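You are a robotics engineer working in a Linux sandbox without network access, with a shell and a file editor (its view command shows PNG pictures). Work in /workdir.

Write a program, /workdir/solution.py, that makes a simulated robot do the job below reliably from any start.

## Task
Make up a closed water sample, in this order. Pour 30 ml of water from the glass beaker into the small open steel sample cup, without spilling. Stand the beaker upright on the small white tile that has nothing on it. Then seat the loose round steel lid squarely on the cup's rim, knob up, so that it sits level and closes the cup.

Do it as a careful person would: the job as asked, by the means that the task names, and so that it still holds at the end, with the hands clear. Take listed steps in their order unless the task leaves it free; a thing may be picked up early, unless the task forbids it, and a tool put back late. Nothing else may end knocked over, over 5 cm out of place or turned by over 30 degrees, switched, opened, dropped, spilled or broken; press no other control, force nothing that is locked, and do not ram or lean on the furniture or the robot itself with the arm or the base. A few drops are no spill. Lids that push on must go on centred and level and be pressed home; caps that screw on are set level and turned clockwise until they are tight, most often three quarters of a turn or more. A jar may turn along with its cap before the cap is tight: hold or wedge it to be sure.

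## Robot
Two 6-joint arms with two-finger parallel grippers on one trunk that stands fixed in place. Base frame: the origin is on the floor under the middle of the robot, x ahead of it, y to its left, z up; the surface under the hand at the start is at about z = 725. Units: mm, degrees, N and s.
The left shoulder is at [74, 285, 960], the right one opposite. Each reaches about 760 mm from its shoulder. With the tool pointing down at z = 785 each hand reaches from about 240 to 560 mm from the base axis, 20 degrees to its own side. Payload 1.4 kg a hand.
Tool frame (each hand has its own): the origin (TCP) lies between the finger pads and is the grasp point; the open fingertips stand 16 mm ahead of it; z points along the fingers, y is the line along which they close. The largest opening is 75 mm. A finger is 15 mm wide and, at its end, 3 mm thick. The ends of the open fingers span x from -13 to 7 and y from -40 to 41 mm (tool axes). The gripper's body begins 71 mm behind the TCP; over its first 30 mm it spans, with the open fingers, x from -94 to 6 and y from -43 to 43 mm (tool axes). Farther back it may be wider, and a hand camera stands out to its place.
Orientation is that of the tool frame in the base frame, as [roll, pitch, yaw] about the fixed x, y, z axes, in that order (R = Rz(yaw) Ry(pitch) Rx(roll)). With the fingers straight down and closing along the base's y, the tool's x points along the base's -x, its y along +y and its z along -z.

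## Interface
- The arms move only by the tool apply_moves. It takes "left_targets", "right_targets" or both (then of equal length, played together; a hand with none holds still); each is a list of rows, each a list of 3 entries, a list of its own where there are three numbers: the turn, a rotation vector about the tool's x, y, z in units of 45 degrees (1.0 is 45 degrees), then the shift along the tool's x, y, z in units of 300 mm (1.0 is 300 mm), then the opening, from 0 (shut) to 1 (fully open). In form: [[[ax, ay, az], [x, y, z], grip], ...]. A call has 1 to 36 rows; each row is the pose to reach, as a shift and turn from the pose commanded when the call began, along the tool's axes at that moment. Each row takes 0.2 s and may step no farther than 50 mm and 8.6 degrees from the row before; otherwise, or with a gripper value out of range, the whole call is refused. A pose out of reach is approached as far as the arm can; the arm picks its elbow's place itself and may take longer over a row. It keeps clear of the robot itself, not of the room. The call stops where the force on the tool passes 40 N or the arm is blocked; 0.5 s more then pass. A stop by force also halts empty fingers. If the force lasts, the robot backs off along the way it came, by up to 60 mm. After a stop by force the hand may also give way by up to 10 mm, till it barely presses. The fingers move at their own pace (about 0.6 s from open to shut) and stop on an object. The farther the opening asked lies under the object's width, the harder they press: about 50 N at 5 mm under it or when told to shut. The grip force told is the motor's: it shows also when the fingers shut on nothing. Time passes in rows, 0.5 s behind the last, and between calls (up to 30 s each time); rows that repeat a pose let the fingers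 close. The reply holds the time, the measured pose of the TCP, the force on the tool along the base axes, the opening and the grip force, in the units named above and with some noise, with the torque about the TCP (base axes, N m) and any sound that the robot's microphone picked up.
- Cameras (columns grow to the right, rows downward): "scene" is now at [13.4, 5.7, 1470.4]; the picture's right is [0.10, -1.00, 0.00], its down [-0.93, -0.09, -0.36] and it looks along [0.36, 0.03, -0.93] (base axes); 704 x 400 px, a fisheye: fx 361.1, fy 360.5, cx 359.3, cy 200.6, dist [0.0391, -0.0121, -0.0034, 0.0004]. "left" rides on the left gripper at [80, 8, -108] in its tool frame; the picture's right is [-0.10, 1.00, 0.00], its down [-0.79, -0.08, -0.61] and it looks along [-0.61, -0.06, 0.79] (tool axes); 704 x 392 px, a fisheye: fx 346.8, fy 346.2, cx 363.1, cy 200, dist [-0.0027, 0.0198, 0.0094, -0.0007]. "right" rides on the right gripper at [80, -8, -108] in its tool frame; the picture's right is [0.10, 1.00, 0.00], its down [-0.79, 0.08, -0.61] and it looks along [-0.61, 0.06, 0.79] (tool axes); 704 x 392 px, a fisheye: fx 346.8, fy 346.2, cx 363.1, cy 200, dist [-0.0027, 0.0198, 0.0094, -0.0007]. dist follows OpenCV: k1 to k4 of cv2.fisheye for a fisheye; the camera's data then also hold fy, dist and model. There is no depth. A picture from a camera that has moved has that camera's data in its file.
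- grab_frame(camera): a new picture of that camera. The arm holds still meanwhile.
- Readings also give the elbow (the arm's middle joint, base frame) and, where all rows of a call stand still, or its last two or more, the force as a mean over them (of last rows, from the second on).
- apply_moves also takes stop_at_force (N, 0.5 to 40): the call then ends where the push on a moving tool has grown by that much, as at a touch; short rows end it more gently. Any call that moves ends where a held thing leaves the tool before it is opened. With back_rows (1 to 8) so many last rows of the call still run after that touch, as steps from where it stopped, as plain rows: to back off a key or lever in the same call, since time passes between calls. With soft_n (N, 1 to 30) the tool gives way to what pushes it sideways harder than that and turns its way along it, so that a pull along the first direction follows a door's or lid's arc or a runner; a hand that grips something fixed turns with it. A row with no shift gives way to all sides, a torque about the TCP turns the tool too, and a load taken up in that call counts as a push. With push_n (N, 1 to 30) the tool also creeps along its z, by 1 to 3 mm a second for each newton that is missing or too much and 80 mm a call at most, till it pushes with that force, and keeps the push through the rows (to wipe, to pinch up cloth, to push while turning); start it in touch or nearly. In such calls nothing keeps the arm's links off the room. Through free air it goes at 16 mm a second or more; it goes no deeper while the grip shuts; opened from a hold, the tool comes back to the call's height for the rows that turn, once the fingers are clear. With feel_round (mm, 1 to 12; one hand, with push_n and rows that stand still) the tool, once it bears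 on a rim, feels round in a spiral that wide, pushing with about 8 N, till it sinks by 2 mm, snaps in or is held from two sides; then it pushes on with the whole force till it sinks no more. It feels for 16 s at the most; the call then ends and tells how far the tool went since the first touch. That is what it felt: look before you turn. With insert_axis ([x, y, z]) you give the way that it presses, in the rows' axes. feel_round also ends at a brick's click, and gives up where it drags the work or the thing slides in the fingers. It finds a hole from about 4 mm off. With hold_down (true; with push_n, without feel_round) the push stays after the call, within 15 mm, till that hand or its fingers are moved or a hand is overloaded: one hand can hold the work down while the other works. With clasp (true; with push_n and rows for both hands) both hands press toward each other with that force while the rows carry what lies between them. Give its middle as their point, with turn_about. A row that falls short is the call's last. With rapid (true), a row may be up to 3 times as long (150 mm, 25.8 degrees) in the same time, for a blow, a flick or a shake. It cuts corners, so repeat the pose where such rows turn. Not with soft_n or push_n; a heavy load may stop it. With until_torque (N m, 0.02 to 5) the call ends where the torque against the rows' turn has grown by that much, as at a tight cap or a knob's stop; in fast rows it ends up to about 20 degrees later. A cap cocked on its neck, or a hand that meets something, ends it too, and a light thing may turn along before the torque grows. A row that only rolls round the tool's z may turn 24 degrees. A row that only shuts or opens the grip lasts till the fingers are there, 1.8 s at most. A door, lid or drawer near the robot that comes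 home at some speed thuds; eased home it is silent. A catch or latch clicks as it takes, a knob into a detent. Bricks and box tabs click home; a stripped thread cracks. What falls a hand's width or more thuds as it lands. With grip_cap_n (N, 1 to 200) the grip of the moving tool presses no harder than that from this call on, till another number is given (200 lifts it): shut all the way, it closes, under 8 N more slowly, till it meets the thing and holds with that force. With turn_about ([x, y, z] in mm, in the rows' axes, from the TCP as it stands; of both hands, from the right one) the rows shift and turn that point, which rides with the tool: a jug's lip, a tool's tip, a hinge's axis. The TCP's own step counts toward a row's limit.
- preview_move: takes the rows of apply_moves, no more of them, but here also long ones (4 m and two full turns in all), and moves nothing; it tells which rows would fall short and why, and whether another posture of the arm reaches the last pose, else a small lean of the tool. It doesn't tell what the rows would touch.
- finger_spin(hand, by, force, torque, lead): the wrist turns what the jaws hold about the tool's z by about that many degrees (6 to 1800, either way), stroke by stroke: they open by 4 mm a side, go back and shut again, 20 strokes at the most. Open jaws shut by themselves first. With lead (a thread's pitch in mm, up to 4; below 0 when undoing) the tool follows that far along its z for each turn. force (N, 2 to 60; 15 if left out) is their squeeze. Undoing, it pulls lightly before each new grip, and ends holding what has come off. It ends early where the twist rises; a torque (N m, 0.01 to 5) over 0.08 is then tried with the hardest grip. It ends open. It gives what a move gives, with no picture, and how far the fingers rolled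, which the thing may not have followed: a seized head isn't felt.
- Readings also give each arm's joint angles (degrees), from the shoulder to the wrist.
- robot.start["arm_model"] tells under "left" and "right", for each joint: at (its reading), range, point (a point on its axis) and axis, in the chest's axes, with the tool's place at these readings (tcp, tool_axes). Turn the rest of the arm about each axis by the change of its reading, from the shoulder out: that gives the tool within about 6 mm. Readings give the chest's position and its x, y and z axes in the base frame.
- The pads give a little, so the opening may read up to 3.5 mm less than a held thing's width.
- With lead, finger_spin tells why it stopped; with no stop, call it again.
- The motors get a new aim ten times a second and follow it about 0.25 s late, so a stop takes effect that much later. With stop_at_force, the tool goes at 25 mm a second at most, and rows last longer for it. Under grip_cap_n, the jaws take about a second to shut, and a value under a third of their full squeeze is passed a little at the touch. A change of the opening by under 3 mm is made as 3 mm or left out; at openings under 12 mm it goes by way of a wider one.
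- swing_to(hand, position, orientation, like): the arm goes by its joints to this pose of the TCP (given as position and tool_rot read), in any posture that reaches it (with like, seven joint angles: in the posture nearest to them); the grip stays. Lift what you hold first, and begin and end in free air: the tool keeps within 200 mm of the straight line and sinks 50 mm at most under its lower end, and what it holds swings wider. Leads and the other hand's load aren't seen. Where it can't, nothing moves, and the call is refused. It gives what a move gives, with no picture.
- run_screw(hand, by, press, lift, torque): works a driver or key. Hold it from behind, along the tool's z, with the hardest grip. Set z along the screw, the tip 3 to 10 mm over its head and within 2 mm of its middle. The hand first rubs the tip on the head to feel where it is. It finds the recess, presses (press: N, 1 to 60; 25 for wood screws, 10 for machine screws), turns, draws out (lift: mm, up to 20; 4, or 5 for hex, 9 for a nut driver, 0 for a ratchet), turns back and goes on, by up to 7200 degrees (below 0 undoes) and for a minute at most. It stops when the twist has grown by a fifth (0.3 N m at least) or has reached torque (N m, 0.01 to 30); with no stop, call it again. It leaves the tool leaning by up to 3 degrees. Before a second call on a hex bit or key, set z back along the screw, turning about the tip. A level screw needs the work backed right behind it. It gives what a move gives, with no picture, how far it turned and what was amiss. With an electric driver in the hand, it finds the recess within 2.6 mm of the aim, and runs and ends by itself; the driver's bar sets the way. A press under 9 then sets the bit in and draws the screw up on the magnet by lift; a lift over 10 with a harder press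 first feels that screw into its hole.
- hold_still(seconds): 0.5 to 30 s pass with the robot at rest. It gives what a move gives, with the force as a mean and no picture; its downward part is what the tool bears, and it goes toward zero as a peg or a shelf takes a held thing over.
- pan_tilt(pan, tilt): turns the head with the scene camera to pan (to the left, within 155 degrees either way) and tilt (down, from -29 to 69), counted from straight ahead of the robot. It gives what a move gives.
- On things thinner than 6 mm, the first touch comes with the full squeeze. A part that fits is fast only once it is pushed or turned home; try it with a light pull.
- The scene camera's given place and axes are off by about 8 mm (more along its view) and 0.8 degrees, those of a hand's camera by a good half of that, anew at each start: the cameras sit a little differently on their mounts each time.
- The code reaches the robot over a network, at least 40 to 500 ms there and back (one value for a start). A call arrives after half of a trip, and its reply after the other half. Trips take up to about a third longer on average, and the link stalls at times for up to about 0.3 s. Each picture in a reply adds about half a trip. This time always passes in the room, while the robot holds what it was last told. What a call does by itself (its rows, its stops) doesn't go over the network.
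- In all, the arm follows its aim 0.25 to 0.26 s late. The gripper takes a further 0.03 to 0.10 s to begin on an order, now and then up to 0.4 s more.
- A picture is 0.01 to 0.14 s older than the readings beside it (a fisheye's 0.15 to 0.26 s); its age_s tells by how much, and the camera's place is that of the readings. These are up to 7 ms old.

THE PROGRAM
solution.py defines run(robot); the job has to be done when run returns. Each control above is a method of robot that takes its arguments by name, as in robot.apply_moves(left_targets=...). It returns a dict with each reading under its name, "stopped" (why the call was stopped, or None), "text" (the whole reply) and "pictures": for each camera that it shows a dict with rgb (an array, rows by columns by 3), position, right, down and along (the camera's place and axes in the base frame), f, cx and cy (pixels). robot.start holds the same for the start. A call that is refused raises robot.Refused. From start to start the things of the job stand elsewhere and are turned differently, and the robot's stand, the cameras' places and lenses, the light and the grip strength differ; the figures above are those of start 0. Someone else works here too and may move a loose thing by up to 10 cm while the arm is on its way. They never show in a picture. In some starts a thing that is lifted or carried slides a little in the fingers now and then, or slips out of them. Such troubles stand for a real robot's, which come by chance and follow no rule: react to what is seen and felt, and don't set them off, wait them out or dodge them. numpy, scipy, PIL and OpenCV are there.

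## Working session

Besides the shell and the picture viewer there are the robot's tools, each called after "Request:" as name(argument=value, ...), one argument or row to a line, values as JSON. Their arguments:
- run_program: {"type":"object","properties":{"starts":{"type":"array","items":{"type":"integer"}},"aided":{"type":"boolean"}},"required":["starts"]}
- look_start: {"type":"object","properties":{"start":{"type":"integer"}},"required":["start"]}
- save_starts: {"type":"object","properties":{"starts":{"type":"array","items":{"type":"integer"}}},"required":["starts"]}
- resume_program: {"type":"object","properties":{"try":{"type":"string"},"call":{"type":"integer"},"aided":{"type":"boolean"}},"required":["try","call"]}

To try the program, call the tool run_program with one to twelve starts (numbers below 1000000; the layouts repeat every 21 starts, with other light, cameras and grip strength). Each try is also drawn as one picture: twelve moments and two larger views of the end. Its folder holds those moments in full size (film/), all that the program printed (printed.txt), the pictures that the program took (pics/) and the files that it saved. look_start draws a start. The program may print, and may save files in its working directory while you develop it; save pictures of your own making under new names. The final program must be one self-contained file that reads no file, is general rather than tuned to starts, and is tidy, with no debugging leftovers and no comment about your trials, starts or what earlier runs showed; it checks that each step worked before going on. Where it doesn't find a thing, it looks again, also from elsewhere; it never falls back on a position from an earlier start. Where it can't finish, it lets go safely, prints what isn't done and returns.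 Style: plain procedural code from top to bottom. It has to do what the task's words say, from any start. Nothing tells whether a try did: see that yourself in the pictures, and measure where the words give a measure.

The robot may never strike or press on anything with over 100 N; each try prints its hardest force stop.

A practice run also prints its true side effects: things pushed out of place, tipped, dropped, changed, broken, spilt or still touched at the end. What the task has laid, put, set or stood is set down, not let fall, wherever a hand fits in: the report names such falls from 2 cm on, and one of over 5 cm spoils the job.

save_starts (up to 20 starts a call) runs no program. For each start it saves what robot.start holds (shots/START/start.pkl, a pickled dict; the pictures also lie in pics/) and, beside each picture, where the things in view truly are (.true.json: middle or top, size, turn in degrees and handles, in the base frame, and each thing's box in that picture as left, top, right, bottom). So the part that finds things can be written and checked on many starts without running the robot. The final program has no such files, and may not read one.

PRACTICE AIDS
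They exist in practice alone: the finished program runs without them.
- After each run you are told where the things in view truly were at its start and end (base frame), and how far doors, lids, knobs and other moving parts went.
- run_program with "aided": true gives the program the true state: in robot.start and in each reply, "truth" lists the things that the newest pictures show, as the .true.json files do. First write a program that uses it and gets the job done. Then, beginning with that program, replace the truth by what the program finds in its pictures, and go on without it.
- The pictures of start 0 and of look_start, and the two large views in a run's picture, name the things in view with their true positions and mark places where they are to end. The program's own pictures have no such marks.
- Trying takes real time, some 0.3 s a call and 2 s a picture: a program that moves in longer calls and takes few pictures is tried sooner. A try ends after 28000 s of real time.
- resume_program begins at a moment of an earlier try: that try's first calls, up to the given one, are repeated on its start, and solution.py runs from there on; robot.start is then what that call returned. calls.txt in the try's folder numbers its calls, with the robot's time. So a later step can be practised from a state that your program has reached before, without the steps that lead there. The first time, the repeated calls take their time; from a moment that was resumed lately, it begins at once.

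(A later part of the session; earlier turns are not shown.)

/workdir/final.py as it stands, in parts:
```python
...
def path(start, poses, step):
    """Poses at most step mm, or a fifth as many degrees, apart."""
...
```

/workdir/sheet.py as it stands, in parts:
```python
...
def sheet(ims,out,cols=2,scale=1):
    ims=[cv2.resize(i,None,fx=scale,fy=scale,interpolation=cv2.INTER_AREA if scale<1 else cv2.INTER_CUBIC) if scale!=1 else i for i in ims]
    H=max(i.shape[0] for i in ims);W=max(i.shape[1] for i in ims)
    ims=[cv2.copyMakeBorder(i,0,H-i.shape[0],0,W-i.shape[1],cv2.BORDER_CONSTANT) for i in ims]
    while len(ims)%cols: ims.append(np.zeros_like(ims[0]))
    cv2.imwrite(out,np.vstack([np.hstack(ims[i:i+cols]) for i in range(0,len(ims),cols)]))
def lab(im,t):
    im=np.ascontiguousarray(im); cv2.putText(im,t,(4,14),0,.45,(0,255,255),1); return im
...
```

```bash
cd /workdir && sed -n 790,1142p final.py
```

```text
                return grasp_beaker(centre, R, toward, POUR_PITCH, 85)
        turn_beaker(centre, R)
    raise Trouble("the beaker can't be taken for pouring")


def retake_beaker():
    """Take the beaker with the fingers as near to level as will do, which lets the arm reach farthest."""
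    centre, R, _ = see_beaker()
    for pitch in (REACH_PITCH, POUR_PITCH, 60):
        for toward in radial("left", centre) + np.array([0, -25, -50, 25]):
            if workable("left", grasp_path(centre, toward, pitch), centre, ["cup"]):
                return grasp_beaker(centre, R, toward, pitch, 85)
    raise Trouble("no grasp of the beaker is within reach")


# ---------------------------------------------------------------- pouring

def pour_pose(toward, tilt, clear=0):
    """The beaker's pose with its spout over the cup's middle, as low as its wall allows; or drawn clear of that."""
    R = turn(tilt * heading(toward + 90)) @ turn(toward * UP)
    above = np.interp(tilt, [0, 20, 40, 50, 60, 70, 90], [115, 100, 50, 36, 26, 20, 15])
    lip = PLACE["cup"] + (above + clear) * UP - (2 + clear) * heading(toward)
    return lip - (BEAKER_R + SPOUT) * R[:, 0], R


def plan_pour(ways, margins):
    """The first azimuth to pour toward that leaves the arm a margin, and how far clear of the cup that takes."""
    for margin, clear in margins:
        for toward in ways:
            poses = [pour_pose(toward, *stage) for stage in ((0, 25), (40, 25), (55, clear), (73, clear))]
            if reachable("left", steered(poses), margin, margin):
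                return toward, clear
    raise Trouble("the cup is out of reach for pouring")


def steered(poses):
    """The left hand's poses that give the held beaker these true poses, allowing for the arm's error as last seen."""
    shift, twist = STATE["error"]
    return [hand_for(ARM["left"]["hold"], centre + shift, twist @ R) for centre, R in poses]


def steer(poses, **how):
    move("left", *steered(poses), **how)


def sight(view, span, lean=0):
    """Fit the cup or tile and the held beaker in the right camera's picture, and learn the left arm's error.

    Returns the camera, levelled on the cup or tile, and the beaker's pose in that frame.
    """
    cam = look("right")
    view["seen"], _ = follow(cam, view["kind"], view["seen"], view["R"], 4, tilt=0.01)
    cam = levelled(cam, view["seen"], view["R"], PLACE[view["kind"]])
    shift, twist = STATE["error"]
    read, turned = carried("left")
    for span, lean in ((span, lean), (span + 12, 4)):
        centre, R, quality = track(cam, beaker_shape, read - shift, twist.T @ turned, span, lean, tilt=1 + lean)
        if quality > 0.25 and gripping("left"):
            STATE["error"] = read - centre, between(R[:, 2], turned[:, 2])
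            return cam, centre, R
    raise Trouble("the beaker isn't where the fingers should hold it")


def aim_spout(view, toward):
    """Tip the beaker to well short of pouring, and learn from there exactly where its spout is."""
    steer([pour_pose(toward, 20, 25), pour_pose(toward, 38, 25)], step=15, tries=1, within=4)
    sight(view, 30, 4)
    votes = 0
    for tilt, clear in ((43, 8), (46, 4), (48, 2)):
        steer([pour_pose(toward, tilt, clear)], step=8, tries=1, within=3)
        votes = votes + spout_votes(*sight(view, clear + 2, 2.5))
    spout, lead = verdict(votes)
    if abs(spout) < 32 and lead > 0.05:
        centre, R = ARM["left"]["hold"]
        ARM["left"]["hold"] = centre, R @ turn(spout * UP)


def trickle(view, toward, clear, tilt):
    """Tip the beaker little by little, slower as the cup fills, till the sample is about to be full.

    Each step takes out only a part of the spout's offset, since the soft arm overshoots a full correction.
    """
    step = astray = 0
    while astray < 10 and tilt < (84 if STATE["poured"] else 76):
        cam, centre, R = sight(view, 4)
        before, seen = STATE["poured"], water_in_cup(cam, STATE["poured"])
        poured = STATE["poured"] = seen or before + ML_PER_DEGREE * step * (before > 0)
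        goal, tipped = pour_pose(toward, tilt, clear)
        offset, twist, gain = centre - goal, turn_of(R @ tipped.T), max(poured - before, 0)
        if poured + gain > SAMPLE - 1:
            return tilt
        astray = 0 if norm(offset) < 9 and norm(twist) < 3 else astray + 1
        step = 0 if astray else np.clip(0.1 + 0.06 * (SAMPLE - poured) - 0.2 * gain, 0, 1.5)
        tilt += step
        goal, tipped = pour_pose(toward, tilt, clear)
        steer([(goal + 0.6 * offset, turn(0.7 * twist) @ tipped)], step=5)
    raise Trouble("the spout doesn't stay over the cup" if astray else "the cup doesn't fill")


def pour():
    if not ARM["left"]["hold"]:
        take_beaker()
    set_grip("right", 0)
    for _ in range(3):
        expected, ways = PLACE["cup"], radial("left", PLACE["cup"]) + np.array([-85, -75, -95, -105, -65])
        toward, _ = plan_pour(ways, ((40, 0), (20, 0), (20, 6), (20, 11), (10, 11), (0, 11)))
        steer([pour_pose(toward, 0, 25)], step=15, tries=1, within=5)
        view = watch("cup", PLACE["cup"], toward + np.array([50, 62, 38, 75, 25]), 230)
        if norm(PLACE["cup"] - expected) < 35:
            break
        park("right")
    else:
        raise Trouble("the cup doesn't stay in one place")
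    if not check_hold("left"):
        put_back("left")
        raise Trouble("the beaker slid in the fingers")
    tilt = 48
    try:
        aim_spout(view, toward)
        toward, clear = plan_pour(toward + np.array([0, -12, 12]), ((6, 0), (6, 6), (6, 11), (0, 14)))
        for _ in range(3):
            steer([pour_pose(toward, tilt, clear)], step=5)
            tilt = trickle(view, toward, clear, tilt) - 3
            steer([pour_pose(toward, tilt - 3, clear + 2), pour_pose(toward, tilt - 8, clear + 5)], step=10)
            wait(2)
            STATE["poured"] = water_in_cup(sight(view, 8)[0], STATE["poured"]) or STATE["poured"]
            if STATE["poured"] > SAMPLE - 2:
                break
    finally:
        steer([pour_pose(toward, t, 20) for t in (tilt - 12, 20, 0)], step=12)
    if STATE["poured"] < SAMPLE - 3:
        raise Trouble(f"the cup shows only {STATE['poured']:.0f} ml")


# ---------------------------------------------------------------- standing the beaker

def stand_pose(spot, toward, gap):
    """The held beaker's pose that far over a spot, with the fingers toward that azimuth."""
    return spot + (BEAKER_H + gap) * UP, turn((toward + held_side(ARM["left"]["hold"])) * UP)


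def plan_stand(sides):
    """Choose a spot as near the tile's middle as the arm reaches with ease, and a side that clears the cup.

    With the tile out of reach the beaker is put back, to be taken anew in a grasp that reaches farther.
    """
    axes = turn(YAW["tile"] * UP)[:, :2]
    near = -np.sign(unit(PLACE["tile"] - SHOULDER["left"]) @ axes)
    for part, margin in ((0.1, 30), (0.3, 25), (0.5, 20), (0.65, 16), (0.8, 12)):
        spot = PLACE["tile"] + axes @ (part * near * (TILE_HALF - BEAKER_R))
        for side in sides:
            toward = radial("left", spot) + side
            poses = [hand_for(ARM["left"]["hold"], *stand_pose(spot - back * heading(toward), toward, 0))
                     for back in (0, RETREAT)]
            if (clearance(poses, "cup") > margin
                    and reachable("left", steered([stand_pose(spot, toward, gap) for gap in (25, 0)]), 12, margin)):
                return spot, toward, side
    put_back("left")
    raise Trouble("the tile is out of reach")


def stand_beaker():
    if not ARM["left"]["hold"]:
        retake_beaker()
    park("left")
    check_hold("left")
    set_grip("right", 0)
    ways = radial("right", PLACE["tile"]) + np.array([195, 180, 210])
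    view = watch("tile", PLACE["tile"] + 30 * (UP + heading(ways[0])), ways, 330)
    sides = [0, -15, 15, -30, 30, -45, 45]
    for gap, span, lean, within in ((65, 32, 4, 4), (28, 10, 2.5, 2), (9, 6, 2.5, 2)):
        spot, toward, *sides = plan_stand(sides)
        steer([stand_pose(spot, toward, gap)], step=15, tries=2, within=within)
        _, centre, R = sight(view, span, lean)
    for _ in range(3):
        press_down("left", 2.5, push_n=3)
        _, centre, R = sight(view, 6)
        if centre[2] < PLACE["tile"][2] + BEAKER_H + 7:
            break
    else:
        raise Trouble("the beaker doesn't come down on the tile")
    let_go("left", 20 * UP - RETREAT * heading(toward))
    park("left")
    cam = look("right")
    view["seen"], _ = follow(cam, "tile", view["seen"], view["R"], 6, tilt=0.01)
    cam = levelled(cam, view["seen"], view["R"], PLACE["tile"])
    PLACE["beaker"], _ = follow(cam, "beaker", centre, between(R[:, 2], UP) @ R, 12)
    if (np.abs((PLACE["beaker"] - PLACE["tile"]) @ turn(YAW["tile"] * UP))[:2] > TILE_HALF - BEAKER_R).any():
        raise Trouble("the beaker stands over the tile's edge")


# ---------------------------------------------------------------- the lid

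def knob_pose(centre, R, toward, pitch, up=0):
    T = between(UP, R[:, 2]) @ pointing(toward, pitch)
    return centre + (KNOB_H + up) * R[:, 2] - T @ [0, 0, 11], T


def aside(toward, pitch):
    """The shift of a steeply held lid that lets the hand's camera see what is under it."""
    return 1.3 * max(0, pitch - 75) * heading(toward - 90)


def plan_knob(centre, pitch):
    """The azimuth from which fingers with this pitch can come down on a knob there; or None."""
    others = ["beaker"] + ["cup"] * bool(norm((centre - PLACE["cup"])[:2]) > 45)
    for toward in radial("right", centre) + LID_SIDES:
        poses = [knob_pose(c, LEVEL, toward, pitch, up)
                 for c, up in ((centre + aside(toward, pitch), 100), (centre, 40), (centre, -5))]
        if workable("right", poses, centre, others):
            return toward
    return None


def take_lid():
    """Grasp the lid's knob, steering by the right camera, and lift it."""
    set_grip("right", 1)
    centre, R = look_down("right")
    for pitch in LID_PITCHES:
        toward = plan_knob(centre, pitch)
        if toward is not None and plan_knob(PLACE["cup"], pitch) is not None:
            break
    else:
        raise Trouble("the lid is out of reach")
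    for up, span in ((45, 16), (14, 6), (2, 5)):
        move("right", knob_pose(centre, R, toward, pitch, up), step=12, tries=2)
        centre, R = follow(look("right"), "lid", centre, R, span, 2.5, tilt=2)
    move("right", knob_pose(centre, R, toward, pitch), step=10, tries=2)
    STATE["knob pitch"] = pitch
    pick_up("right", centre, R, BENCH + 115 - centre[2])


def lay_lid():
    """Centre the held lid over the cup, lower it to the rim and let go. Returns the cup's pose as last seen."""
    pitch = STATE["knob pitch"]
    for height in (75, 95, 110):
        expected, toward = PLACE["cup"], plan_knob(PLACE["cup"], pitch)
        if toward is None:
            raise Trouble("the cup is out of reach")
        spin = turn((toward + held_side(ARM["right"]["hold"])) * UP)
        above = expected + height * UP + aside(toward, pitch)
        move("right", hand_for(ARM["right"]["hold"], above, spin), step=20, tries=1, within=4)
        check_hold("right")
        found = find(masked(look("right"), ring(*carried("right"), LID_R)[0]), "cup")
        if found and norm(PLACE["cup"] - expected) < 30:
            break
    else:
        raise lost("cup")
    cup, upright = found[0], between(UP, found[1][:, 2])
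    for up in (40, 20):
        goal = hand_for(ARM["right"]["hold"], cup + up * upright[:, 2], upright @ spin)
        move("right", goal, step=10, tries=2, within=1.5)
        cam = look("right")
        lid = follow(cam, "lid", *carried("right"), 6)
        ARM["right"]["hold"] = hold_of(pose("right"), *lid)
        cup, upright = glimpse(masked(cam, ring(*lid, LID_R)[0]), "cup", cup, upright)
    move("right", hand_for(ARM["right"]["hold"], cup + 8.5 * upright[:, 2], upright @ spin), step=3, tries=2)
    let_go("right", 45 * UP)
    return cup, upright


def edge_pose(centre, low, T, ahead, up):
    """The pose in which an open fingertip is that far ahead of touching the lid's edge opposite to its low side."""
    tip, half = FINGERTIP * [1, -np.sign(low @ T[:, 1]), 1], T[:, :2] * FINGERTIP_HALF
    return centre + (ahead - LID_R) * low + up * UP - T @ tip - half @ unit(low @ half), T


def nudge_lid(centre, R, low, travel):
    """Slide a lid that is caught on the rim toward its low side, so that it drops into the mouth."""
    for T in (pointing(radial("right", centre) + side, pitch) for pitch in LID_PITCHES for side in LID_SIDES):
        poses = [edge_pose(centre, low, T, *stage) for stage in ((-5, 55), (-5, 0), (travel, 0))]
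        if workable("right", poses, centre, ["beaker"]):
            break
    else:
        raise Trouble("the lid's edge is out of reach")
    viewpoint = pose("right")
    move("right", poses[0], step=12, tries=1, within=3)
    centre, R = follow(look("right"), "lid", centre, R, 12, 2.5, tilt=2)
    move("right", edge_pose(centre, low, T, -5, 24), step=10, tries=2, within=1.5)
    centre, R = glimpse(look("right"), "lid", centre, R)
    move("right", edge_pose(centre, low, T, -5, 0), step=6, tries=1, within=1.5)
    move("right", edge_pose(centre, low, T, travel, 0), step=2)
    move("right", edge_pose(centre, low, T, -5, 0), step=4)
    move("right", poses[0], viewpoint, step=10, tries=1)


def close_cup():
    if not ARM["right"]["hold"]:
        take_lid()
    if STATE["knob pitch"] > BLIND_PITCH:
        lay_lid()
        take_lid()
    cup, upright = lay_lid()
    for extra in (3, 4, 5, None):
        centre, R = follow(look("right"), "lid", cup, upright, 12, 4)
        lean = turn_of(between(upright[:, 2], R[:, 2]))
        off, low = norm(((centre - cup) @ upright)[:2]), unit(np.cross(lean, upright[:, 2]))
        if off > 7:
            raise Trouble(f"the lid lies {off:.0f} mm off the cup's middle")
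        if norm(lean) < 2:
            return
        if extra:
            nudge_lid(centre, R, low, max((cup - centre) @ low, 1) + extra)
    raise Trouble(f"the lid leans by {norm(lean):.0f} degrees")


# ---------------------------------------------------------------- the job

def regroup():
    """Clear the hands away, with what they still hold, and look over the bench for the things that are lost."""
    for hand in ("right", "left"):
        if ARM[hand]["grip"] == 0 and not gripping(hand):
            let_go(hand, 0)
        park(hand)
        if not ARM[hand]["hold"]:
            calibrate(hand)
    survey()


def attempt(step):
    """Try a step of the job a few times, regrouping after each trouble. Tells whether it worked."""
    for retry in range(7):
        try:
            if retry or LOST:
                regroup()
            step()
            return True
        except (Trouble, STATE["robot"].Refused) as trouble:
            print(f"{step.__name__}: {trouble}")
    return False


def run(robot):
    STATE.update(robot=robot, reply=robot.start, poured=0, error=(0, LEVEL))
    PLACE.clear()
    LOST.update(SHAPE)
    for hand in PARK:
        ARM[hand] = {"grip": 1, "hold": None, "mount": np.zeros(3), "mount quality": 0}
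    steps = [(pour, "pour the sample"), (stand_beaker, "stand the beaker on the tile"),
             (close_cup, "seat the lid on the cup")]
    while steps and attempt(steps[0][0]):
        steps.pop(0)
    for hand in ("right", "left"):
        try:
            if ARM[hand]["hold"] and gripping(hand):
                put_back(hand)
            park(hand)
        except (Trouble, robot.Refused) as trouble:
            print(f"clearing the {hand} hand: {trouble}")
    if steps:
        print("Not done: " + "; ".join(words for _, words in steps))
    else:
        print(f"Done: {STATE['poured']:.0f} ml in the closed cup, the beaker on the tile.")
```

```bash
cd /workdir && cp final.py solution.py && python3 -c "import ast;ast.parse(open('solution.py').read())" && grep -n "DEV\|truth" solution.py | head
```

```text
(no output)
```

Request:
run_program(
  starts=[42,43,44,45,46,47,48,49,50,51,52],
)

```text
start 42: the program ran to its end; ended at 296 s after 247 calls; force stops 0; side effects: none; picture: runs/035_start42/film.png
truly, at the start (base frame, mm): lab beaker middle [336.0, 38.0, 772.0], turned 98.0 degrees; steel sample cup middle [375.0, -151.0, 746.0], turned -48.0 degrees; small white tile middle [549.0, -67.0, 728.0], turned -95.0 degrees; flat cup lid middle [308.0, -347.0, 737.0], turned -122.0 degrees; sixth sample cup rim top [375.0, -151.0, 766.0], turned -163.0 degrees; test tube middle [515.0, -463.0, 804.0], turned 161.0 degrees; watch glass middle [540.0, -310.0, 730.0], turned -90.0 degrees; test tube middle [516.0, -493.0, 804.0], turned 161.0 degrees; test tube middle [550.0, -491.0, 804.0], turned 147.0 degrees; test tube middle [518.0, -523.0, 804.0], turned 161.0 degrees; top drawer middle [451.0, -375.0, 616.0], slid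 to 0.0 (shut 0.0, open 455.0); test tube middle [556.0, -551.0, 804.0], turned 111.0 degrees; test tube rack middle [540.0, -540.0, 762.0], turned -87.0 degrees; test tube middle [525.0, -583.0, 804.0], turned 110.0 degrees
truly, at the end (base frame, mm): lab beaker middle [552.0, -64.0, 778.0], turned 88.0 degrees; steel sample cup middle [375.0, -151.0, 746.0], turned -48.0 degrees; small white tile middle [549.0, -67.0, 728.0], turned -95.0 degrees; flat cup lid middle [375.0, -151.0, 777.0], turned -98.0 degrees; sixth sample cup rim top [375.0, -151.0, 766.0], turned -163.0 degrees; test tube middle [515.0, -463.0, 804.0], turned 161.0 degrees; test tube middle [516.0, -493.0, 804.0], turned 161.0 degrees; test tube middle [518.0, -523.0, 804.0], turned 161.0 degrees; test tube middle [550.0, -491.0, 804.0], turned 147.0 degrees; test tube middle [525.0, -583.0, 804.0], turned 110.0 degrees; test tube middle [556.0, -551.0, 804.0], turned 111.0 degrees; test tube rack middle [540.0, -540.0, 762.0], turned -87.0 degrees; watch glass middle [540.0, -310.0, 730.0], turned -90.0 degrees; test tube middle [557.0, -611.0, 804.0], turned 147.0 degrees; napkin pack middle [619.0, 373.0, 776.0], turned -81.0 degrees
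truly, parts that move: top drawer slides from 0 (shut) to 455 (open) mm: 0 at the start, 0 to 0 on the way, 0 at the end; lab balance tare button slides from 0 (shut) to 2 (open) mm: -0 at the start, -0 to -0 on the way, -0 at the end; lab balance side door slides from 0 (shut) to 108 (open) mm: 0 at the start, 0 to 0 on the way, 0 at the end; hot plate dial turns from 0 (shut) to 270 (open) degrees: 0 at the start, 0 to 0 on the way, 0 at the end; second drawer slides from 0 (shut) to 455 (open) mm: 0 at the start, 0 to 0 on the way, 0 at the end; centrifuge speed knob turns from 0 (shut) to 270 (open) degrees: 0 at the start, 0 to 0 on the way, 0 at the end
close_cup: the lid isn't where it was
Done: 29 ml in the closed cup, the beaker on the tile.

start 43: the program ran to its end; ended at 292 s after 241 calls; force stops 0; side effects: none; picture: runs/035_start43/film.png
truly, at the start (base frame, mm): lab beaker middle [494.0, 205.0, 772.0], turned -107.0 degrees; steel sample cup middle [439.0, 44.0, 746.0], turned -56.0 degrees; small white tile middle [685.0, 3.0, 728.0], turned -87.0 degrees; flat cup lid middle [431.0, -223.0, 737.0], turned 128.0 degrees; sixth sample cup rim top [439.0, 44.0, 766.0], turned -171.0 degrees
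truly, at the end (base frame, mm): lab beaker middle [678.0, 18.0, 778.0], turned 83.0 degrees; steel sample cup middle [439.0, 44.0, 746.0], turned -56.0 degrees; small white tile middle [685.0, 3.0, 728.0], turned -87.0 degrees; flat cup lid middle [439.0, 43.0, 776.0], turned 155.0 degrees; sixth sample cup rim top [439.0, 44.0, 766.0], turned -171.0 degrees
truly, parts that move: top drawer slides from 0 (shut) to 455 (open) mm: 0 at the start, 0 to 0 on the way, 0 at the end; lab balance tare button slides from 0 (shut) to 2 (open) mm: -0 at the start, -0 to -0 on the way, -0 at the end; lab balance side door slides from 0 (shut) to 108 (open) mm: 0 at the start, 0 to 0 on the way, 0 at the end; second drawer slides from 0 (shut) to 455 (open) mm: 0 at the start, 0 to 0 on the way, 0 at the end; third drawer slides from 0 (shut) to 455 (open) mm: 0 at the start, 0 to 0 on the way, 0 at the end
Done: 29 ml in the closed cup, the beaker on the tile.

start 44: the program ran to its end; ended at 242 s after 190 calls; force stops 0; side effects: none; picture: runs/035_start44/film.png
truly, at the start (base frame, mm): lab beaker middle [364.0, 91.0, 772.0], turned 56.0 degrees; steel sample cup middle [416.0, -163.0, 746.0], turned -116.0 degrees; small white tile middle [580.0, -168.0, 728.0], turned -96.0 degrees; flat cup lid middle [315.0, -360.0, 737.0], turned 108.0 degrees; sixth sample cup rim top [416.0, -163.0, 766.0], turned 129.0 degrees; test tube middle [565.0, -513.0, 804.0], turned 161.0 degrees; napkin pack middle [669.0, 323.0, 776.0], turned -81.0 degrees; watch glass middle [590.0, -360.0, 730.0], turned -90.0 degrees; test tube middle [566.0, -543.0, 804.0], turned 161.0 degrees
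truly, at the end (base frame, mm): lab beaker middle [579.0, -152.0, 778.0], turned 91.0 degrees; steel sample cup middle [416.0, -163.0, 746.0], turned -115.0 degrees; small white tile middle [580.0, -168.0, 728.0], turned -96.0 degrees; flat cup lid middle [416.0, -163.0, 776.0], turned 169.0 degrees; sixth sample cup rim top [416.0, -163.0, 766.0], turned 130.0 degrees; test tube middle [565.0, -513.0, 804.0], turned 161.0 degrees; test tube middle [566.0, -543.0, 804.0], turned 161.0 degrees; test tube middle [568.0, -573.0, 804.0], turned 161.0 degrees; test tube middle [600.0, -541.0, 804.0], turned 147.0 degrees; test tube middle [575.0, -633.0, 804.0], turned 110.0 degrees; watch glass middle [590.0, -360.0, 730.0], turned -90.0 degrees; test tube middle [606.0, -601.0, 804.0], turned 111.0 degrees; test tube rack middle [590.0, -590.0, 762.0], turned -87.0 degrees
truly, parts that move: top drawer slides from 0 (shut) to 455 (open) mm: 0 at the start, 0 to 0 on the way, 0 at the end; lab balance side door slides from 0 (shut) to 108 (open) mm: 0 at the start, 0 to 0 on the way, 0 at the end; lab balance tare button slides from 0 (shut) to 2 (open) mm: -0 at the start, -0 to -0 on the way, -0 at the end; second drawer slides from 0 (shut) to 455 (open) mm: 0 at the start, 0 to 0 on the way, 0 at the end
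Done: 30 ml in the closed cup, the beaker on the tile.

start 45: the program ran to its end; ended at 289 s after 220 calls; force stops 0; side effects: none; picture: runs/035_start45/film.png
truly, at the start (base frame, mm): lab beaker middle [397.0, 41.0, 772.0], turned 139.0 degrees; steel sample cup middle [332.0, -82.0, 746.0], turned 178.0 degrees; small white tile middle [530.0, -112.0, 728.0], turned 175.0 degrees; flat cup lid middle [451.0, -265.0, 737.0], turned 60.0 degrees; sixth sample cup rim top [332.0, -82.0, 766.0], turned 63.0 degrees; watch glass middle [590.0, -360.0, 730.0], turned -90.0 degrees; test tube middle [565.0, -513.0, 804.0], turned 161.0 degrees; test tube middle [566.0, -543.0, 804.0], turned 161.0 degrees; top drawer middle [501.0, -425.0, 616.0], slid to 0.0 (shut 0.0, open 455.0); test tube middle [600.0, -541.0, 804.0], turned 147.0 degrees; test tube middle [568.0, -573.0, 804.0], turned 161.0 degrees
truly, at the end (base frame, mm): lab beaker middle [531.0, -115.0, 778.0], turned 90.0 degrees; steel sample cup middle [332.0, -82.0, 746.0], turned 178.0 degrees; small white tile middle [530.0, -112.0, 728.0], turned 175.0 degrees; flat cup lid middle [332.0, -83.0, 776.0], turned 99.0 degrees; sixth sample cup rim top [332.0, -82.0, 766.0], turned 63.0 degrees; test tube middle [565.0, -513.0, 804.0], turned 161.0 degrees; test tube middle [566.0, -543.0, 804.0], turned 161.0 degrees; test tube middle [568.0, -573.0, 804.0], turned 161.0 degrees; test tube middle [600.0, -541.0, 804.0], turned 147.0 degrees; test tube middle [575.0, -633.0, 804.0], turned 110.0 degrees; watch glass middle [590.0, -360.0, 730.0], turned -90.0 degrees; test tube middle [606.0, -601.0, 804.0], turned 111.0 degrees; test tube rack middle [590.0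, -590.0, 762.0], turned -87.0 degrees
truly, parts that move: top drawer slides from 0 (shut) to 455 (open) mm: 0 at the start, 0 to 0 on the way, 0 at the end; lab balance tare button slides from 0 (shut) to 2 (open) mm: -0 at the start, -0 to -0 on the way, -0 at the end; second drawer slides from 0 (shut) to 455 (open) mm: 0 at the start, 0 to 0 on the way, 0 at the end; hot plate dial turns from 0 (shut) to 270 (open) degrees: 0 at the start, 0 to 0 on the way, 0 at the end
Done: 29 ml in the closed cup, the beaker on the tile.

start 46: the program ran to its end; ended at 214 s after 168 calls; force stops 0; side effects: none; picture: runs/035_start46/film.png
truly, at the start (base frame, mm): lab beaker middle [374.0, 124.0, 772.0], turned 72.0 degrees; steel sample cup middle [327.0, -49.0, 746.0], turned -49.0 degrees; small white tile middle [540.0, -40.0, 728.0], turned 82.0 degrees; flat cup lid middle [283.0, -153.0, 737.0], turned 93.0 degrees; sixth sample cup rim top [327.0, -49.0, 766.0], turned -164.0 degrees; watch glass middle [540.0, -260.0, 730.0], turned -90.0 degrees; test tube middle [515.0, -413.0, 804.0], turned 161.0 degrees; test tube middle [516.0, -443.0, 804.0], turned 161.0 degrees; napkin pack middle [619.0, 423.0, 776.0], turned -81.0 degrees; test tube middle [550.0, -441.0, 804.0], turned 147.0 degrees; test tube middle [518.0, -473.0, 804.0], turned 161.0 degrees
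truly, at the end (base frame, mm): lab beaker middle [544.0, -38.0, 778.0], turned 89.0 degrees; steel sample cup middle [327.0, -49.0, 746.0], turned -49.0 degrees; small white tile middle [540.0, -40.0, 728.0], turned 82.0 degrees; flat cup lid middle [327.0, -49.0, 776.0], turned 71.0 degrees; sixth sample cup rim top [327.0, -49.0, 766.0], turned -164.0 degrees; test tube middle [515.0, -413.0, 804.0], turned 161.0 degrees; test tube middle [516.0, -443.0, 804.0], turned 161.0 degrees; test tube middle [518.0, -473.0, 804.0], turned 161.0 degrees; test tube middle [525.0, -533.0, 804.0], turned 110.0 degrees; test tube middle [550.0, -441.0, 804.0], turned 147.0 degrees; test tube middle [556.0, -501.0, 804.0], turned 111.0 degrees; test tube rack middle [540.0, -490.0, 762.0], turned -87.0 degrees; test tube middle [557.0, -561.0, 804.0], turned 147.0 degrees; watch glass middle [540.0, -260.0, 730.0], turned -90.0 degrees
truly, parts that move: second drawer slides from 0 (shut) to 455 (open) mm: 0 at the start, 0 to 0 on the way, 0 at the end; lab balance side door slides from 0 (shut) to 108 (open) mm: 0 at the start, 0 to 0 on the way, 0 at the end; lab balance tare button slides from 0 (shut) to 2 (open) mm: -0 at the start, -0 to -0 on the way, -0 at the end; hot plate dial turns from 0 (shut) to 270 (open) degrees: 0 at the start, 0 to 0 on the way, 0 at the end; top drawer slides from 0 (shut) to 455 (open) mm: 0 at the start, 0 to 0 on the way, 0 at the end
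Done: 31 ml in the closed cup, the beaker on the tile.

start 47: the program ran to its end; ended at 259 s after 209 calls; force stops 0; side effects: none; picture: runs/035_start47/film.png
truly, at the start (base frame, mm): lab beaker middle [280.0, 260.0, 772.0], turned -47.0 degrees; steel sample cup middle [330.0, -5.0, 746.0], turned 115.0 degrees; small white tile middle [556.0, -19.0, 728.0], turned -89.0 degrees; flat cup lid middle [447.0, -208.0, 737.0], turned 21.0 degrees; sixth sample cup rim top [330.0, -5.0, 766.0], turned 0.0 degrees; watch glass middle [540.0, -260.0, 730.0], turned -90.0 degrees; test tube middle [515.0, -413.0, 804.0], turned 161.0 degrees
truly, at the end (base frame, mm): lab beaker middle [558.0, -17.0, 778.0], turned 100.0 degrees; steel sample cup middle [330.0, -5.0, 746.0], turned 115.0 degrees; small white tile middle [556.0, -19.0, 728.0], turned -89.0 degrees; flat cup lid middle [330.0, -5.0, 776.0], turned 56.0 degrees; sixth sample cup rim top [330.0, -5.0, 766.0], turned 0.0 degrees; test tube middle [515.0, -413.0, 804.0], turned 161.0 degrees; test tube middle [516.0, -443.0, 804.0], turned 161.0 degrees; test tube middle [518.0, -473.0, 804.0], turned 161.0 degrees; test tube middle [525.0, -533.0, 804.0], turned 110.0 degrees; test tube middle [550.0, -441.0, 804.0], turned 147.0 degrees; test tube middle [556.0, -501.0, 804.0], turned 111.0 degrees; test tube rack middle [540.0, -490.0, 762.0], turned -87.0 degrees; test tube middle [557.0, -561.0, 804.0], turned 147.0 degrees; watch glass middle [540.0, -260.0, 730.0], turned -90.0 degrees; top drawer middle [451.0, -325.0, 616.0], slid to 0.0 (shut 0.0, open 455.0); napkin pack middle [619.0, 423.0, 776.0], turned -81.0 degrees
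truly, parts that move: top drawer slides from 0 (shut) to 455 (open) mm: 0 at the start, 0 to 0 on the way, 0 at the end; second drawer slides from 0 (shut) to 455 (open) mm: 0 at the start, 0 to 0 on the way, 0 at the end; lab balance side door slides from 0 (shut) to 108 (open) mm: 0 at the start, 0 to 0 on the way, 0 at the end; lab balance tare button slides from 0 (shut) to 2 (open) mm: -0 at the start, -0 to -0 on the way, -0 at the end; hot plate dial turns from 0 (shut) to 270 (open) degrees: 0 at the start, 0 to 0 on the way, 0 at the end
Done: 28 ml in the closed cup, the beaker on the tile.

start 48: the program ran to its end; ended at 243 s after 203 calls; force stops 0; side effects: none; picture: runs/035_start48/film.png
truly, at the start (base frame, mm): lab beaker middle [427.0, 213.0, 772.0], turned 130.0 degrees; steel sample cup middle [416.0, 17.0, 746.0], turned -43.0 degrees; small white tile middle [554.0, -133.0, 728.0], turned -87.0 degrees; flat cup lid middle [338.0, -290.0, 737.0], turned -159.0 degrees; sixth sample cup rim top [416.0, 17.0, 766.0], turned -158.0 degrees; watch glass middle [540.0, -310.0, 730.0], turned -90.0 degrees; test tube middle [515.0, -463.0, 804.0], turned 161.0 degrees; test tube middle [516.0, -493.0, 804.0], turned 161.0 degrees; test tube middle [550.0, -491.0, 804.0], turned 147.0 degrees
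truly, at the end (base frame, mm): lab beaker middle [557.0, -135.0, 778.0], turned 124.0 degrees; steel sample cup middle [416.0, 17.0, 746.0], turned -43.0 degrees; small white tile middle [554.0, -133.0, 728.0], turned -87.0 degrees; flat cup lid middle [416.0, 17.0, 776.0], turned -117.0 degrees; sixth sample cup rim top [416.0, 17.0, 766.0], turned -158.0 degrees; test tube middle [515.0, -463.0, 804.0], turned 161.0 degrees; test tube middle [516.0, -493.0, 804.0], turned 161.0 degrees; test tube middle [518.0, -523.0, 804.0], turned 161.0 degrees; test tube middle [550.0, -491.0, 804.0], turned 147.0 degrees; test tube middle [525.0, -583.0, 804.0], turned 110.0 degrees; test tube middle [556.0, -551.0, 804.0], turned 111.0 degrees; test tube rack middle [540.0, -540.0, 762.0], turned -87.0 degrees; test tube middle [557.0, -611.0, 804.0], turned 147.0 degrees; watch glass middle [540.0, -310.0, 730.0], turned -90.0 degrees; napkin pack middle [619.0, 373.0, 776.0], turned -81.0 degrees
truly, parts that move: hot plate dial turns from 0 (shut) to 270 (open) degrees: 0 at the start, 0 to 0 on the way, 0 at the end; lab balance tare button slides from 0 (shut) to 2 (open) mm: -0 at the start, -0 to -0 on the way, -0 at the end; lab balance side door slides from 0 (shut) to 108 (open) mm: 0 at the start, 0 to 0 on the way, 0 at the end; centrifuge speed knob turns from 0 (shut) to 270 (open) degrees: 0 at the start, 0 to 0 on the way, 0 at the end; second drawer slides from 0 (shut) to 455 (open) mm: 0 at the start, 0 to 0 on the way, 0 at the end
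Done: 30 ml in the closed cup, the beaker on the tile.

start 49: the program ran to its end; ended at 381 s after 242 calls; force stops 0; side effects: none; picture: runs/035_start49/film.png
truly, at the start (base frame, mm): lab beaker middle [395.0, 176.0, 772.0], turned -106.0 degrees; steel sample cup middle [353.0, -41.0, 746.0], turned 48.0 degrees; small white tile middle [673.0, 45.0, 728.0], turned -11.0 degrees; flat cup lid middle [435.0, -291.0, 737.0], turned -172.0 degrees; sixth sample cup rim top [353.0, -41.0, 766.0], turned -67.0 degrees
truly, at the end (base frame, mm): lab beaker middle [671.0, 49.0, 778.0], turned 106.0 degrees; steel sample cup middle [353.0, -41.0, 746.0], turned 48.0 degrees; small white tile middle [673.0, 45.0, 728.0], turned -11.0 degrees; flat cup lid middle [353.0, -42.0, 776.0], turned -129.0 degrees; sixth sample cup rim top [353.0, -41.0, 766.0], turned -67.0 degrees; test tube middle [615.0, -463.0, 804.0], turned 161.0 degrees; test tube middle [616.0, -493.0, 804.0], turned 161.0 degrees; test tube middle [618.0, -523.0, 804.0], turned 161.0 degrees; test tube middle [650.0, -491.0, 804.0], turned 147.0 degrees; test tube middle [625.0, -583.0, 804.0], turned 110.0 degrees
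truly, parts that move: top drawer slides from 0 (shut) to 455 (open) mm: 0 at the start, 0 to 0 on the way, 0 at the end; lab balance tare button slides from 0 (shut) to 2 (open) mm: -0 at the start, -0 to -0 on the way, -0 at the end; hot plate dial turns from 0 (shut) to 270 (open) degrees: 0 at the start, 0 to 0 on the way, 0 at the end; lab balance side door slides from 0 (shut) to 108 (open) mm: 0 at the start, 0 to 0 on the way, 0 at the end; second drawer slides from 0 (shut) to 455 (open) mm: 0 at the start, 0 to 0 on the way, 0 at the end
Done: 29 ml in the closed cup, the beaker on the tile.

start 50: the program ran to its end; ended at 384 s after 373 calls; force stops 0; side effects: none; picture: runs/035_start50/film.png
truly, at the start (base frame, mm): lab beaker middle [518.0, 42.0, 772.0], turned 95.0 degrees; steel sample cup middle [398.0, -140.0, 746.0], turned -47.0 degrees; small white tile middle [592.0, -178.0, 728.0], turned -78.0 degrees; flat cup lid middle [450.0, -380.0, 737.0], turned 47.0 degrees; sixth sample cup rim top [398.0, -140.0, 766.0], turned -162.0 degrees; watch glass middle [590.0, -360.0, 730.0], turned -90.0 degrees; test tube middle [565.0, -513.0, 804.0], turned 161.0 degrees; napkin pack middle [669.0, 323.0, 776.0], turned -81.0 degrees; test tube middle [566.0, -543.0, 804.0], turned 161.0 degrees
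truly, at the end (base frame, mm): lab beaker middle [561.0, -133.0, 778.0], turned 93.0 degrees; steel sample cup middle [400.0, -140.0, 746.0], turned -49.0 degrees; small white tile middle [592.0, -178.0, 728.0], turned -78.0 degrees; flat cup lid middle [401.0, -140.0, 776.0], turned 90.0 degrees; sixth sample cup rim top [400.0, -140.0, 766.0], turned -164.0 degrees; test tube middle [565.0, -513.0, 804.0], turned 161.0 degrees; test tube middle [566.0, -543.0, 804.0], turned 161.0 degrees; test tube middle [568.0, -573.0, 804.0], turned 161.0 degrees; test tube middle [600.0, -541.0, 804.0], turned 147.0 degrees; test tube middle [575.0, -633.0, 804.0], turned 110.0 degrees; watch glass middle [590.0, -360.0, 730.0], turned -90.0 degrees; test tube middle [606.0, -601.0, 804.0], turned 111.0 degrees; test tube rack middle [590.0, -590.0, 762.0], turned -87.0 degrees
truly, parts that move: hot plate dial turns from 0 (shut) to 270 (open) degrees: 0 at the start, 0 to 0 on the way, 0 at the end; lab balance tare button slides from 0 (shut) to 2 (open) mm: -0 at the start, -0 to -0 on the way, -0 at the end; top drawer slides from 0 (shut) to 455 (open) mm: 0 at the start, 0 to 0 on the way, 0 at the end; lab balance side door slides from 0 (shut) to 108 (open) mm: 0 at the start, 0 to 0 on the way, 0 at the end; second drawer slides from 0 (shut) to 455 (open) mm: 0 at the start, 0 to 0 on the way, 0 at the end; centrifuge speed knob turns from 0 (shut) to 270 (open) degrees: 0 at the start, 0 to 0 on the way, 0 at the end
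pour: the beaker slid in the fingers
Done: 30 ml in the closed cup, the beaker on the tile.

start 51: the program ran to its end; ended at 326 s after 219 calls; force stops 0; side effects: none; picture: runs/035_start51/film.png
truly, at the start (base frame, mm): lab beaker middle [369.0, 9.0, 772.0], turned -116.0 degrees; steel sample cup middle [484.0, -182.0, 746.0], turned 123.0 degrees; small white tile middle [613.0, -140.0, 728.0], turned -90.0 degrees; flat cup lid middle [470.0, -282.0, 737.0], turned 0.0 degrees; sixth sample cup rim top [484.0, -182.0, 766.0], turned 8.0 degrees; watch glass middle [590.0, -360.0, 730.0], turned -90.0 degrees; test tube middle [565.0, -513.0, 804.0], turned 161.0 degrees; test tube middle [566.0, -543.0, 804.0], turned 161.0 degrees
truly, at the end (base frame, mm): lab beaker middle [611.0, -122.0, 778.0], turned 89.0 degrees; steel sample cup middle [484.0, -182.0, 746.0], turned 123.0 degrees; small white tile middle [613.0, -140.0, 728.0], turned -90.0 degrees; flat cup lid middle [483.0, -181.0, 776.0], turned 12.0 degrees; sixth sample cup rim top [484.0, -182.0, 766.0], turned 8.0 degrees; test tube middle [565.0, -513.0, 804.0], turned 161.0 degrees; test tube middle [566.0, -543.0, 804.0], turned 161.0 degrees; test tube middle [568.0, -573.0, 804.0], turned 161.0 degrees; test tube middle [600.0, -541.0, 804.0], turned 147.0 degrees; test tube middle [575.0, -633.0, 804.0], turned 110.0 degrees; watch glass middle [590.0, -360.0, 730.0], turned -90.0 degrees; test tube middle [606.0, -601.0, 804.0], turned 111.0 degrees
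truly, parts that move: lab balance tare button slides from 0 (shut) to 2 (open) mm: -0 at the start, -0 to -0 on the way, -0 at the end; top drawer slides from 0 (shut) to 455 (open) mm: 0 at the start, 0 to 0 on the way, 0 at the end; lab balance side door slides from 0 (shut) to 108 (open) mm: 0 at the start, 0 to 0 on the way, 0 at the end; second drawer slides from 0 (shut) to 455 (open) mm: 0 at the start, 0 to 0 on the way, 0 at the end
Done: 30 ml in the closed cup, the beaker on the tile.

start 52: the program ran to its end; ended at 271 s after 224 calls; force stops 0; side effects: none; picture: runs/035_start52/film.png
truly, at the start (base frame, mm): lab beaker middle [504.0, 83.0, 772.0], turned -115.0 degrees; steel sample cup middle [356.0, -82.0, 746.0], turned -104.0 degrees; small white tile middle [522.0, -88.0, 728.0], turned 13.0 degrees; flat cup lid middle [490.0, -288.0, 737.0], turned -114.0 degrees; sixth sample cup rim top [356.0, -82.0, 766.0], turned 141.0 degrees; watch glass middle [590.0, -360.0, 730.0], turned -90.0 degrees; test tube middle [565.0, -513.0, 804.0], turned 161.0 degrees; test tube middle [566.0, -543.0, 804.0], turned 161.0 degrees; test tube middle [600.0, -541.0, 804.0], turned 147.0 degrees; top drawer middle [501.0, -425.0, 616.0], slid to 0.0 (shut 0.0, open 455.0); test tube middle [568.0, -573.0, 804.0], turned 161.0 degrees; napkin pack middle [669.0, 323.0, 776.0], turned -81.0 degrees
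truly, at the end (base frame, mm): lab beaker middle [522.0, -89.0, 778.0], turned 92.0 degrees; steel sample cup middle [356.0, -82.0, 746.0], turned -104.0 degrees; small white tile middle [522.0, -88.0, 728.0], turned 13.0 degrees; flat cup lid middle [356.0, -82.0, 776.0], turned -79.0 degrees; sixth sample cup rim top [356.0, -82.0, 766.0], turned 141.0 degrees; test tube middle [565.0, -513.0, 804.0], turned 161.0 degrees; test tube middle [566.0, -543.0, 804.0], turned 161.0 degrees; test tube middle [568.0, -573.0, 804.0], turned 161.0 degrees; test tube middle [600.0, -541.0, 804.0], turned 147.0 degrees; test tube middle [575.0, -633.0, 804.0], turned 110.0 degrees; watch glass middle [590.0, -360.0, 730.0], turned -90.0 degrees; test tube middle [606.0, -601.0, 804.0], turned 111.0 degrees; test tube rack middle [590.0, -590.0, 762.0], turned -87.0 degrees
truly, parts that move: top drawer slides from 0 (shut) to 455 (open) mm: 0 at the start, 0 to 0 on the way, 0 at the end; hot plate dial turns from 0 (shut) to 270 (open) degrees: 0 at the start, 0 to 0 on the way, 0 at the end; second drawer slides from 0 (shut) to 455 (open) mm: 0 at the start, 0 to 0 on the way, 0 at the end; lab balance tare button slides from 0 (shut) to 2 (open) mm: -0 at the start, -0 to -0 on the way, -0 at the end
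Done: 31 ml in the closed cup, the beaker on the tile.
```

View /workdir/runs/035_start42/film.png

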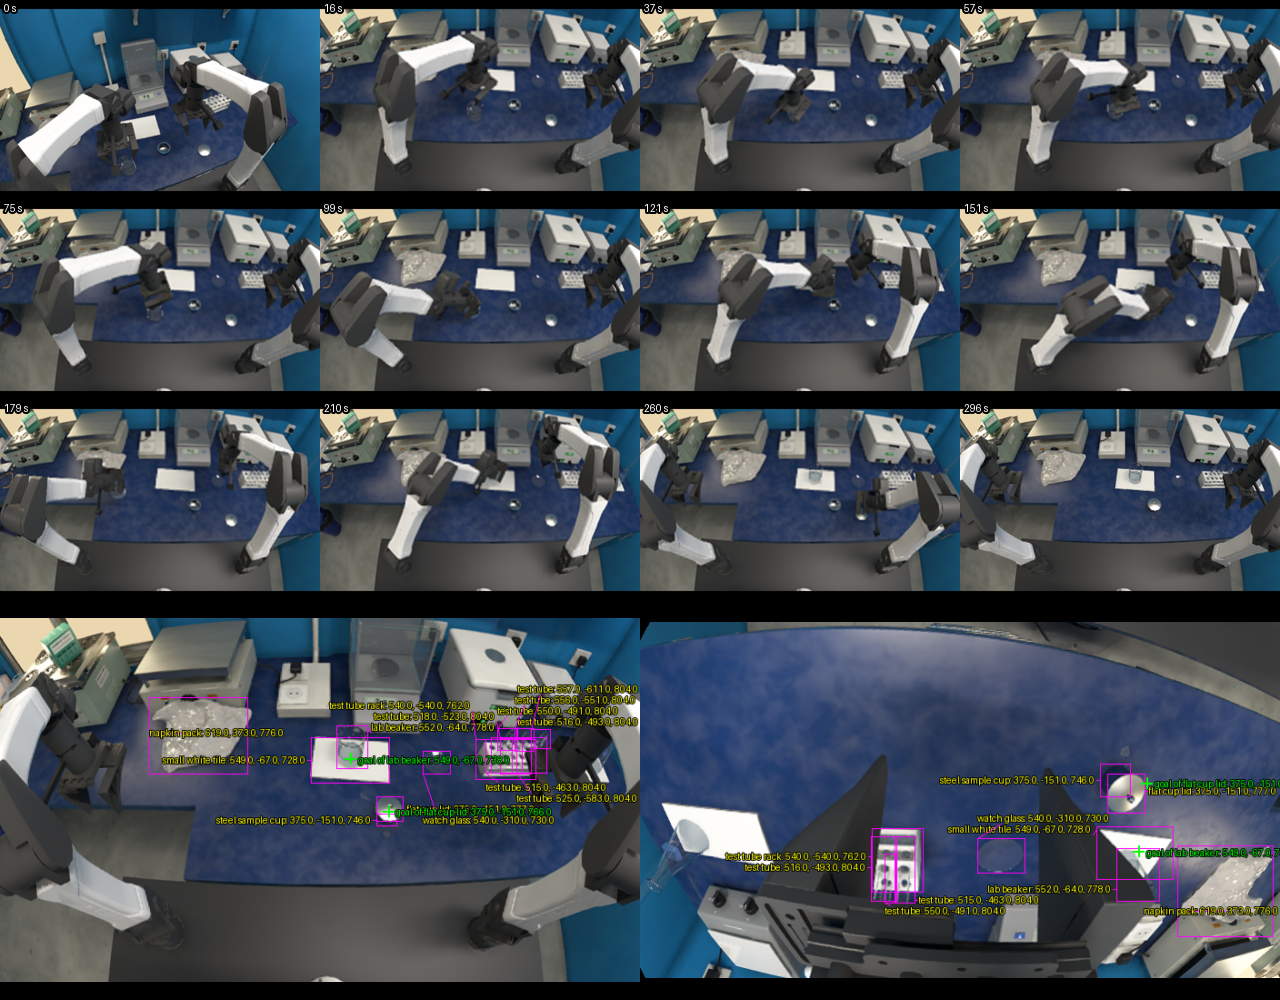

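```bash
cd /workdir && ls runs/035_start42 runs/035_start42/film && ls runs/035_start42/pics | grep png | tail -30 && tail -70 runs/035_start42/calls.txt | cut -c1-160; cat sheet.py
```

```text
runs/035_start42:
calls.txt
film
film.png
pics
printed.txt
solution.py

runs/035_start42/film:
00_0s.png
01_16s.png
02_37s.png
03_57s.png
04_75s.png
05_99s.png
06_121s.png
07_151s.png
08_179s.png
09_210s.png
10_260s.png
11_296s.png
155_right.png
157_right.png
159_right.png
161_right.png
163_right.png
167_right.png
171_left.png
178_right.png
183_right.png
189_right.png
193_right.png
199_right.png
204_right.png
206_right.png
212_right.png
218_right.png
227_right.png
230_right.png
232_left.png
238_right.png
242_right.png
248_right.png
252_right.png
254_right.png
259_right.png
263_right.png
264_right.png
268_right.png
272_right.png
278_right.png
178 208.6 s grab_frame
179 210.4 s apply_moves
180 212.4 s apply_moves
181 214.6 s apply_moves
182 219.8 s apply_moves
183 219.9 s grab_frame
184 222.1 s apply_moves
185 222.2 s preview_move
186 225.1 s apply_moves
187 226.7 s hold_still
188 226.8 s grab_frame
189 229.1 s preview_move
190 229.2 s preview_move
191 229.3 s preview_move
192 229.4 s preview_move
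193 232.7 s apply_moves
194 233.5 s apply_moves
195 234.3 s apply_moves
196 234.4 s grab_frame
197 237.2 s apply_moves
198 239.8 s apply_moves
199 239.9 s grab_frame
200 241.1 s apply_moves
201 241.2 s grab_frame
202 243.0 s apply_moves
203 243.1 s preview_move
204 245.3 s apply_moves
205 246.9 s hold_still
206 247.0 s grab_frame
207 249.4 s preview_move
208 250.6 s apply_moves
209 252.2 s hold_still
210 252.3 s grab_frame
211 254.7 s preview_move
212 254.8 s preview_move
213 256.8 s apply_moves
214 257.6 s apply_moves
215 258.4 s apply_moves
216 258.5 s grab_frame
217 260.4 s apply_moves
218 261.2 s apply_moves
219 261.3 s grab_frame
220 262.5 s apply_moves
221 262.6 s grab_frame
222 263.6 s apply_moves
223 265.9 s apply_moves
224 268.7 s apply_moves
225 269.5 s apply_moves
226 269.6 s grab_frame
227 270.3 s preview_move
228 272.5 s apply_moves
229 273.3 s apply_moves
230 273.4 s grab_frame
231 273.9 s grab_frame
232 278.4 s apply_moves
233 279.2 s apply_moves
234 279.4 s grab_frame
235 280.6 s apply_moves
236 281.4 s apply_moves
237 282.3 s apply_moves
238 282.4 s grab_frame
239 284.0 s apply_moves
240 284.9 s apply_moves
241 285.9 s apply_moves
242 287.7 s apply_moves
243 289.7 s apply_moves
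244 289.8 s grab_frame
245 291.8 s apply_moves
246 295.0 s apply_moves
247 295.9 s apply_moves
import cv2,numpy as np,pickle,sys,glob
def sheet(ims,out,cols=2,scale=1):
    ims=[cv2.resize(i,None,fx=scale,fy=scale,interpolation=cv2.INTER_AREA if scale<1 else cv2.INTER_CUBIC) if scale!=1 else i for i in ims]
    H=max(i.shape[0] for i in ims);W=max(i.shape[1] for i in ims)
    ims=[cv2.copyMakeBorder(i,0,H-i.shape[0],0,W-i.shape[1],cv2.BORDER_CONSTANT) for i in ims]
    while len(ims)%cols: ims.append(np.zeros_like(ims[0]))
    cv2.imwrite(out,np.vstack([np.hstack(ims[i:i+cols]) for i in range(0,len(ims),cols)]))
def lab(im,t):
    im=np.ascontiguousarray(im); cv2.putText(im,t,(4,14),0,.45,(0,255,255),1); return im
if __name__=='__main__':
    d=glob.glob(f'/workdir/runs/{sys.argv[1]}*')[0]
    L=pickle.load(open(d+'/log.pkl','rb'))
    sel=sys.argv[2] if len(sys.argv)>2 else 'True'
    crop=eval(sys.argv[5]) if len(sys.argv)>5 else None
    ims=[]
    for i,e in enumerate(L):
        if eval(sel,dict(i=i,cam=e['cam'],tag=e['tag'])):
            im=e['pic']['rgb'][:,:,::-1]
            if crop: im=im[crop[1]:crop[3],crop[0]:crop[2]]
            sc=float(sys.argv[4]) if len(sys.argv)>4 else 1
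            im=cv2.resize(np.ascontiguousarray(im),None,fx=sc,fy=sc,interpolation=cv2.INTER_AREA if sc<1 else cv2.INTER_CUBIC)
            ims.append(lab(im,f"{i} {e['cam']} {e['tag']}"))
    sheet(ims,'/workdir/view/s.png',int(sys.argv[3]) if len(sys.argv)>3 else 2)
```

```bash
cd /workdir && cat > pics.py <<'E'
import sys,glob,cv2,os
from sheet import sheet,lab
d=glob.glob(f'/workdir/runs/{sys.argv[1]}')[0]
fs=sorted(glob.glob(d+'/pics/*.png'))
sel=sys.argv[2]
cols=int(sys.argv[3]); sc=float(sys.argv[4]); crop=eval(sys.argv[5]) if len(sys.argv)>5 else None
ims=[]
for k,f in enumerate(fs):
    b=os.path.basename(f)[:-4]; n,cam=b.split('_')[:2]
    if eval(sel,dict(n=int(n),cam=cam,k=k,N=len(fs))):
        im=cv2.imread(f)
        if crop: im=im[crop[1]:crop[3],crop[0]:crop[2]]
        im=cv2.resize(im,None,fx=sc,fy=sc,interpolation=cv2.INTER_AREA if sc<1 else cv2.INTER_CUBIC)
        ims.append(lab(im,b))
sheet(ims,'/workdir/view/s.png',cols)
E
python3 pics.py 035_start42 "n>=212 and cam=='right'" 4 0.62
```

```text
(no output)
```

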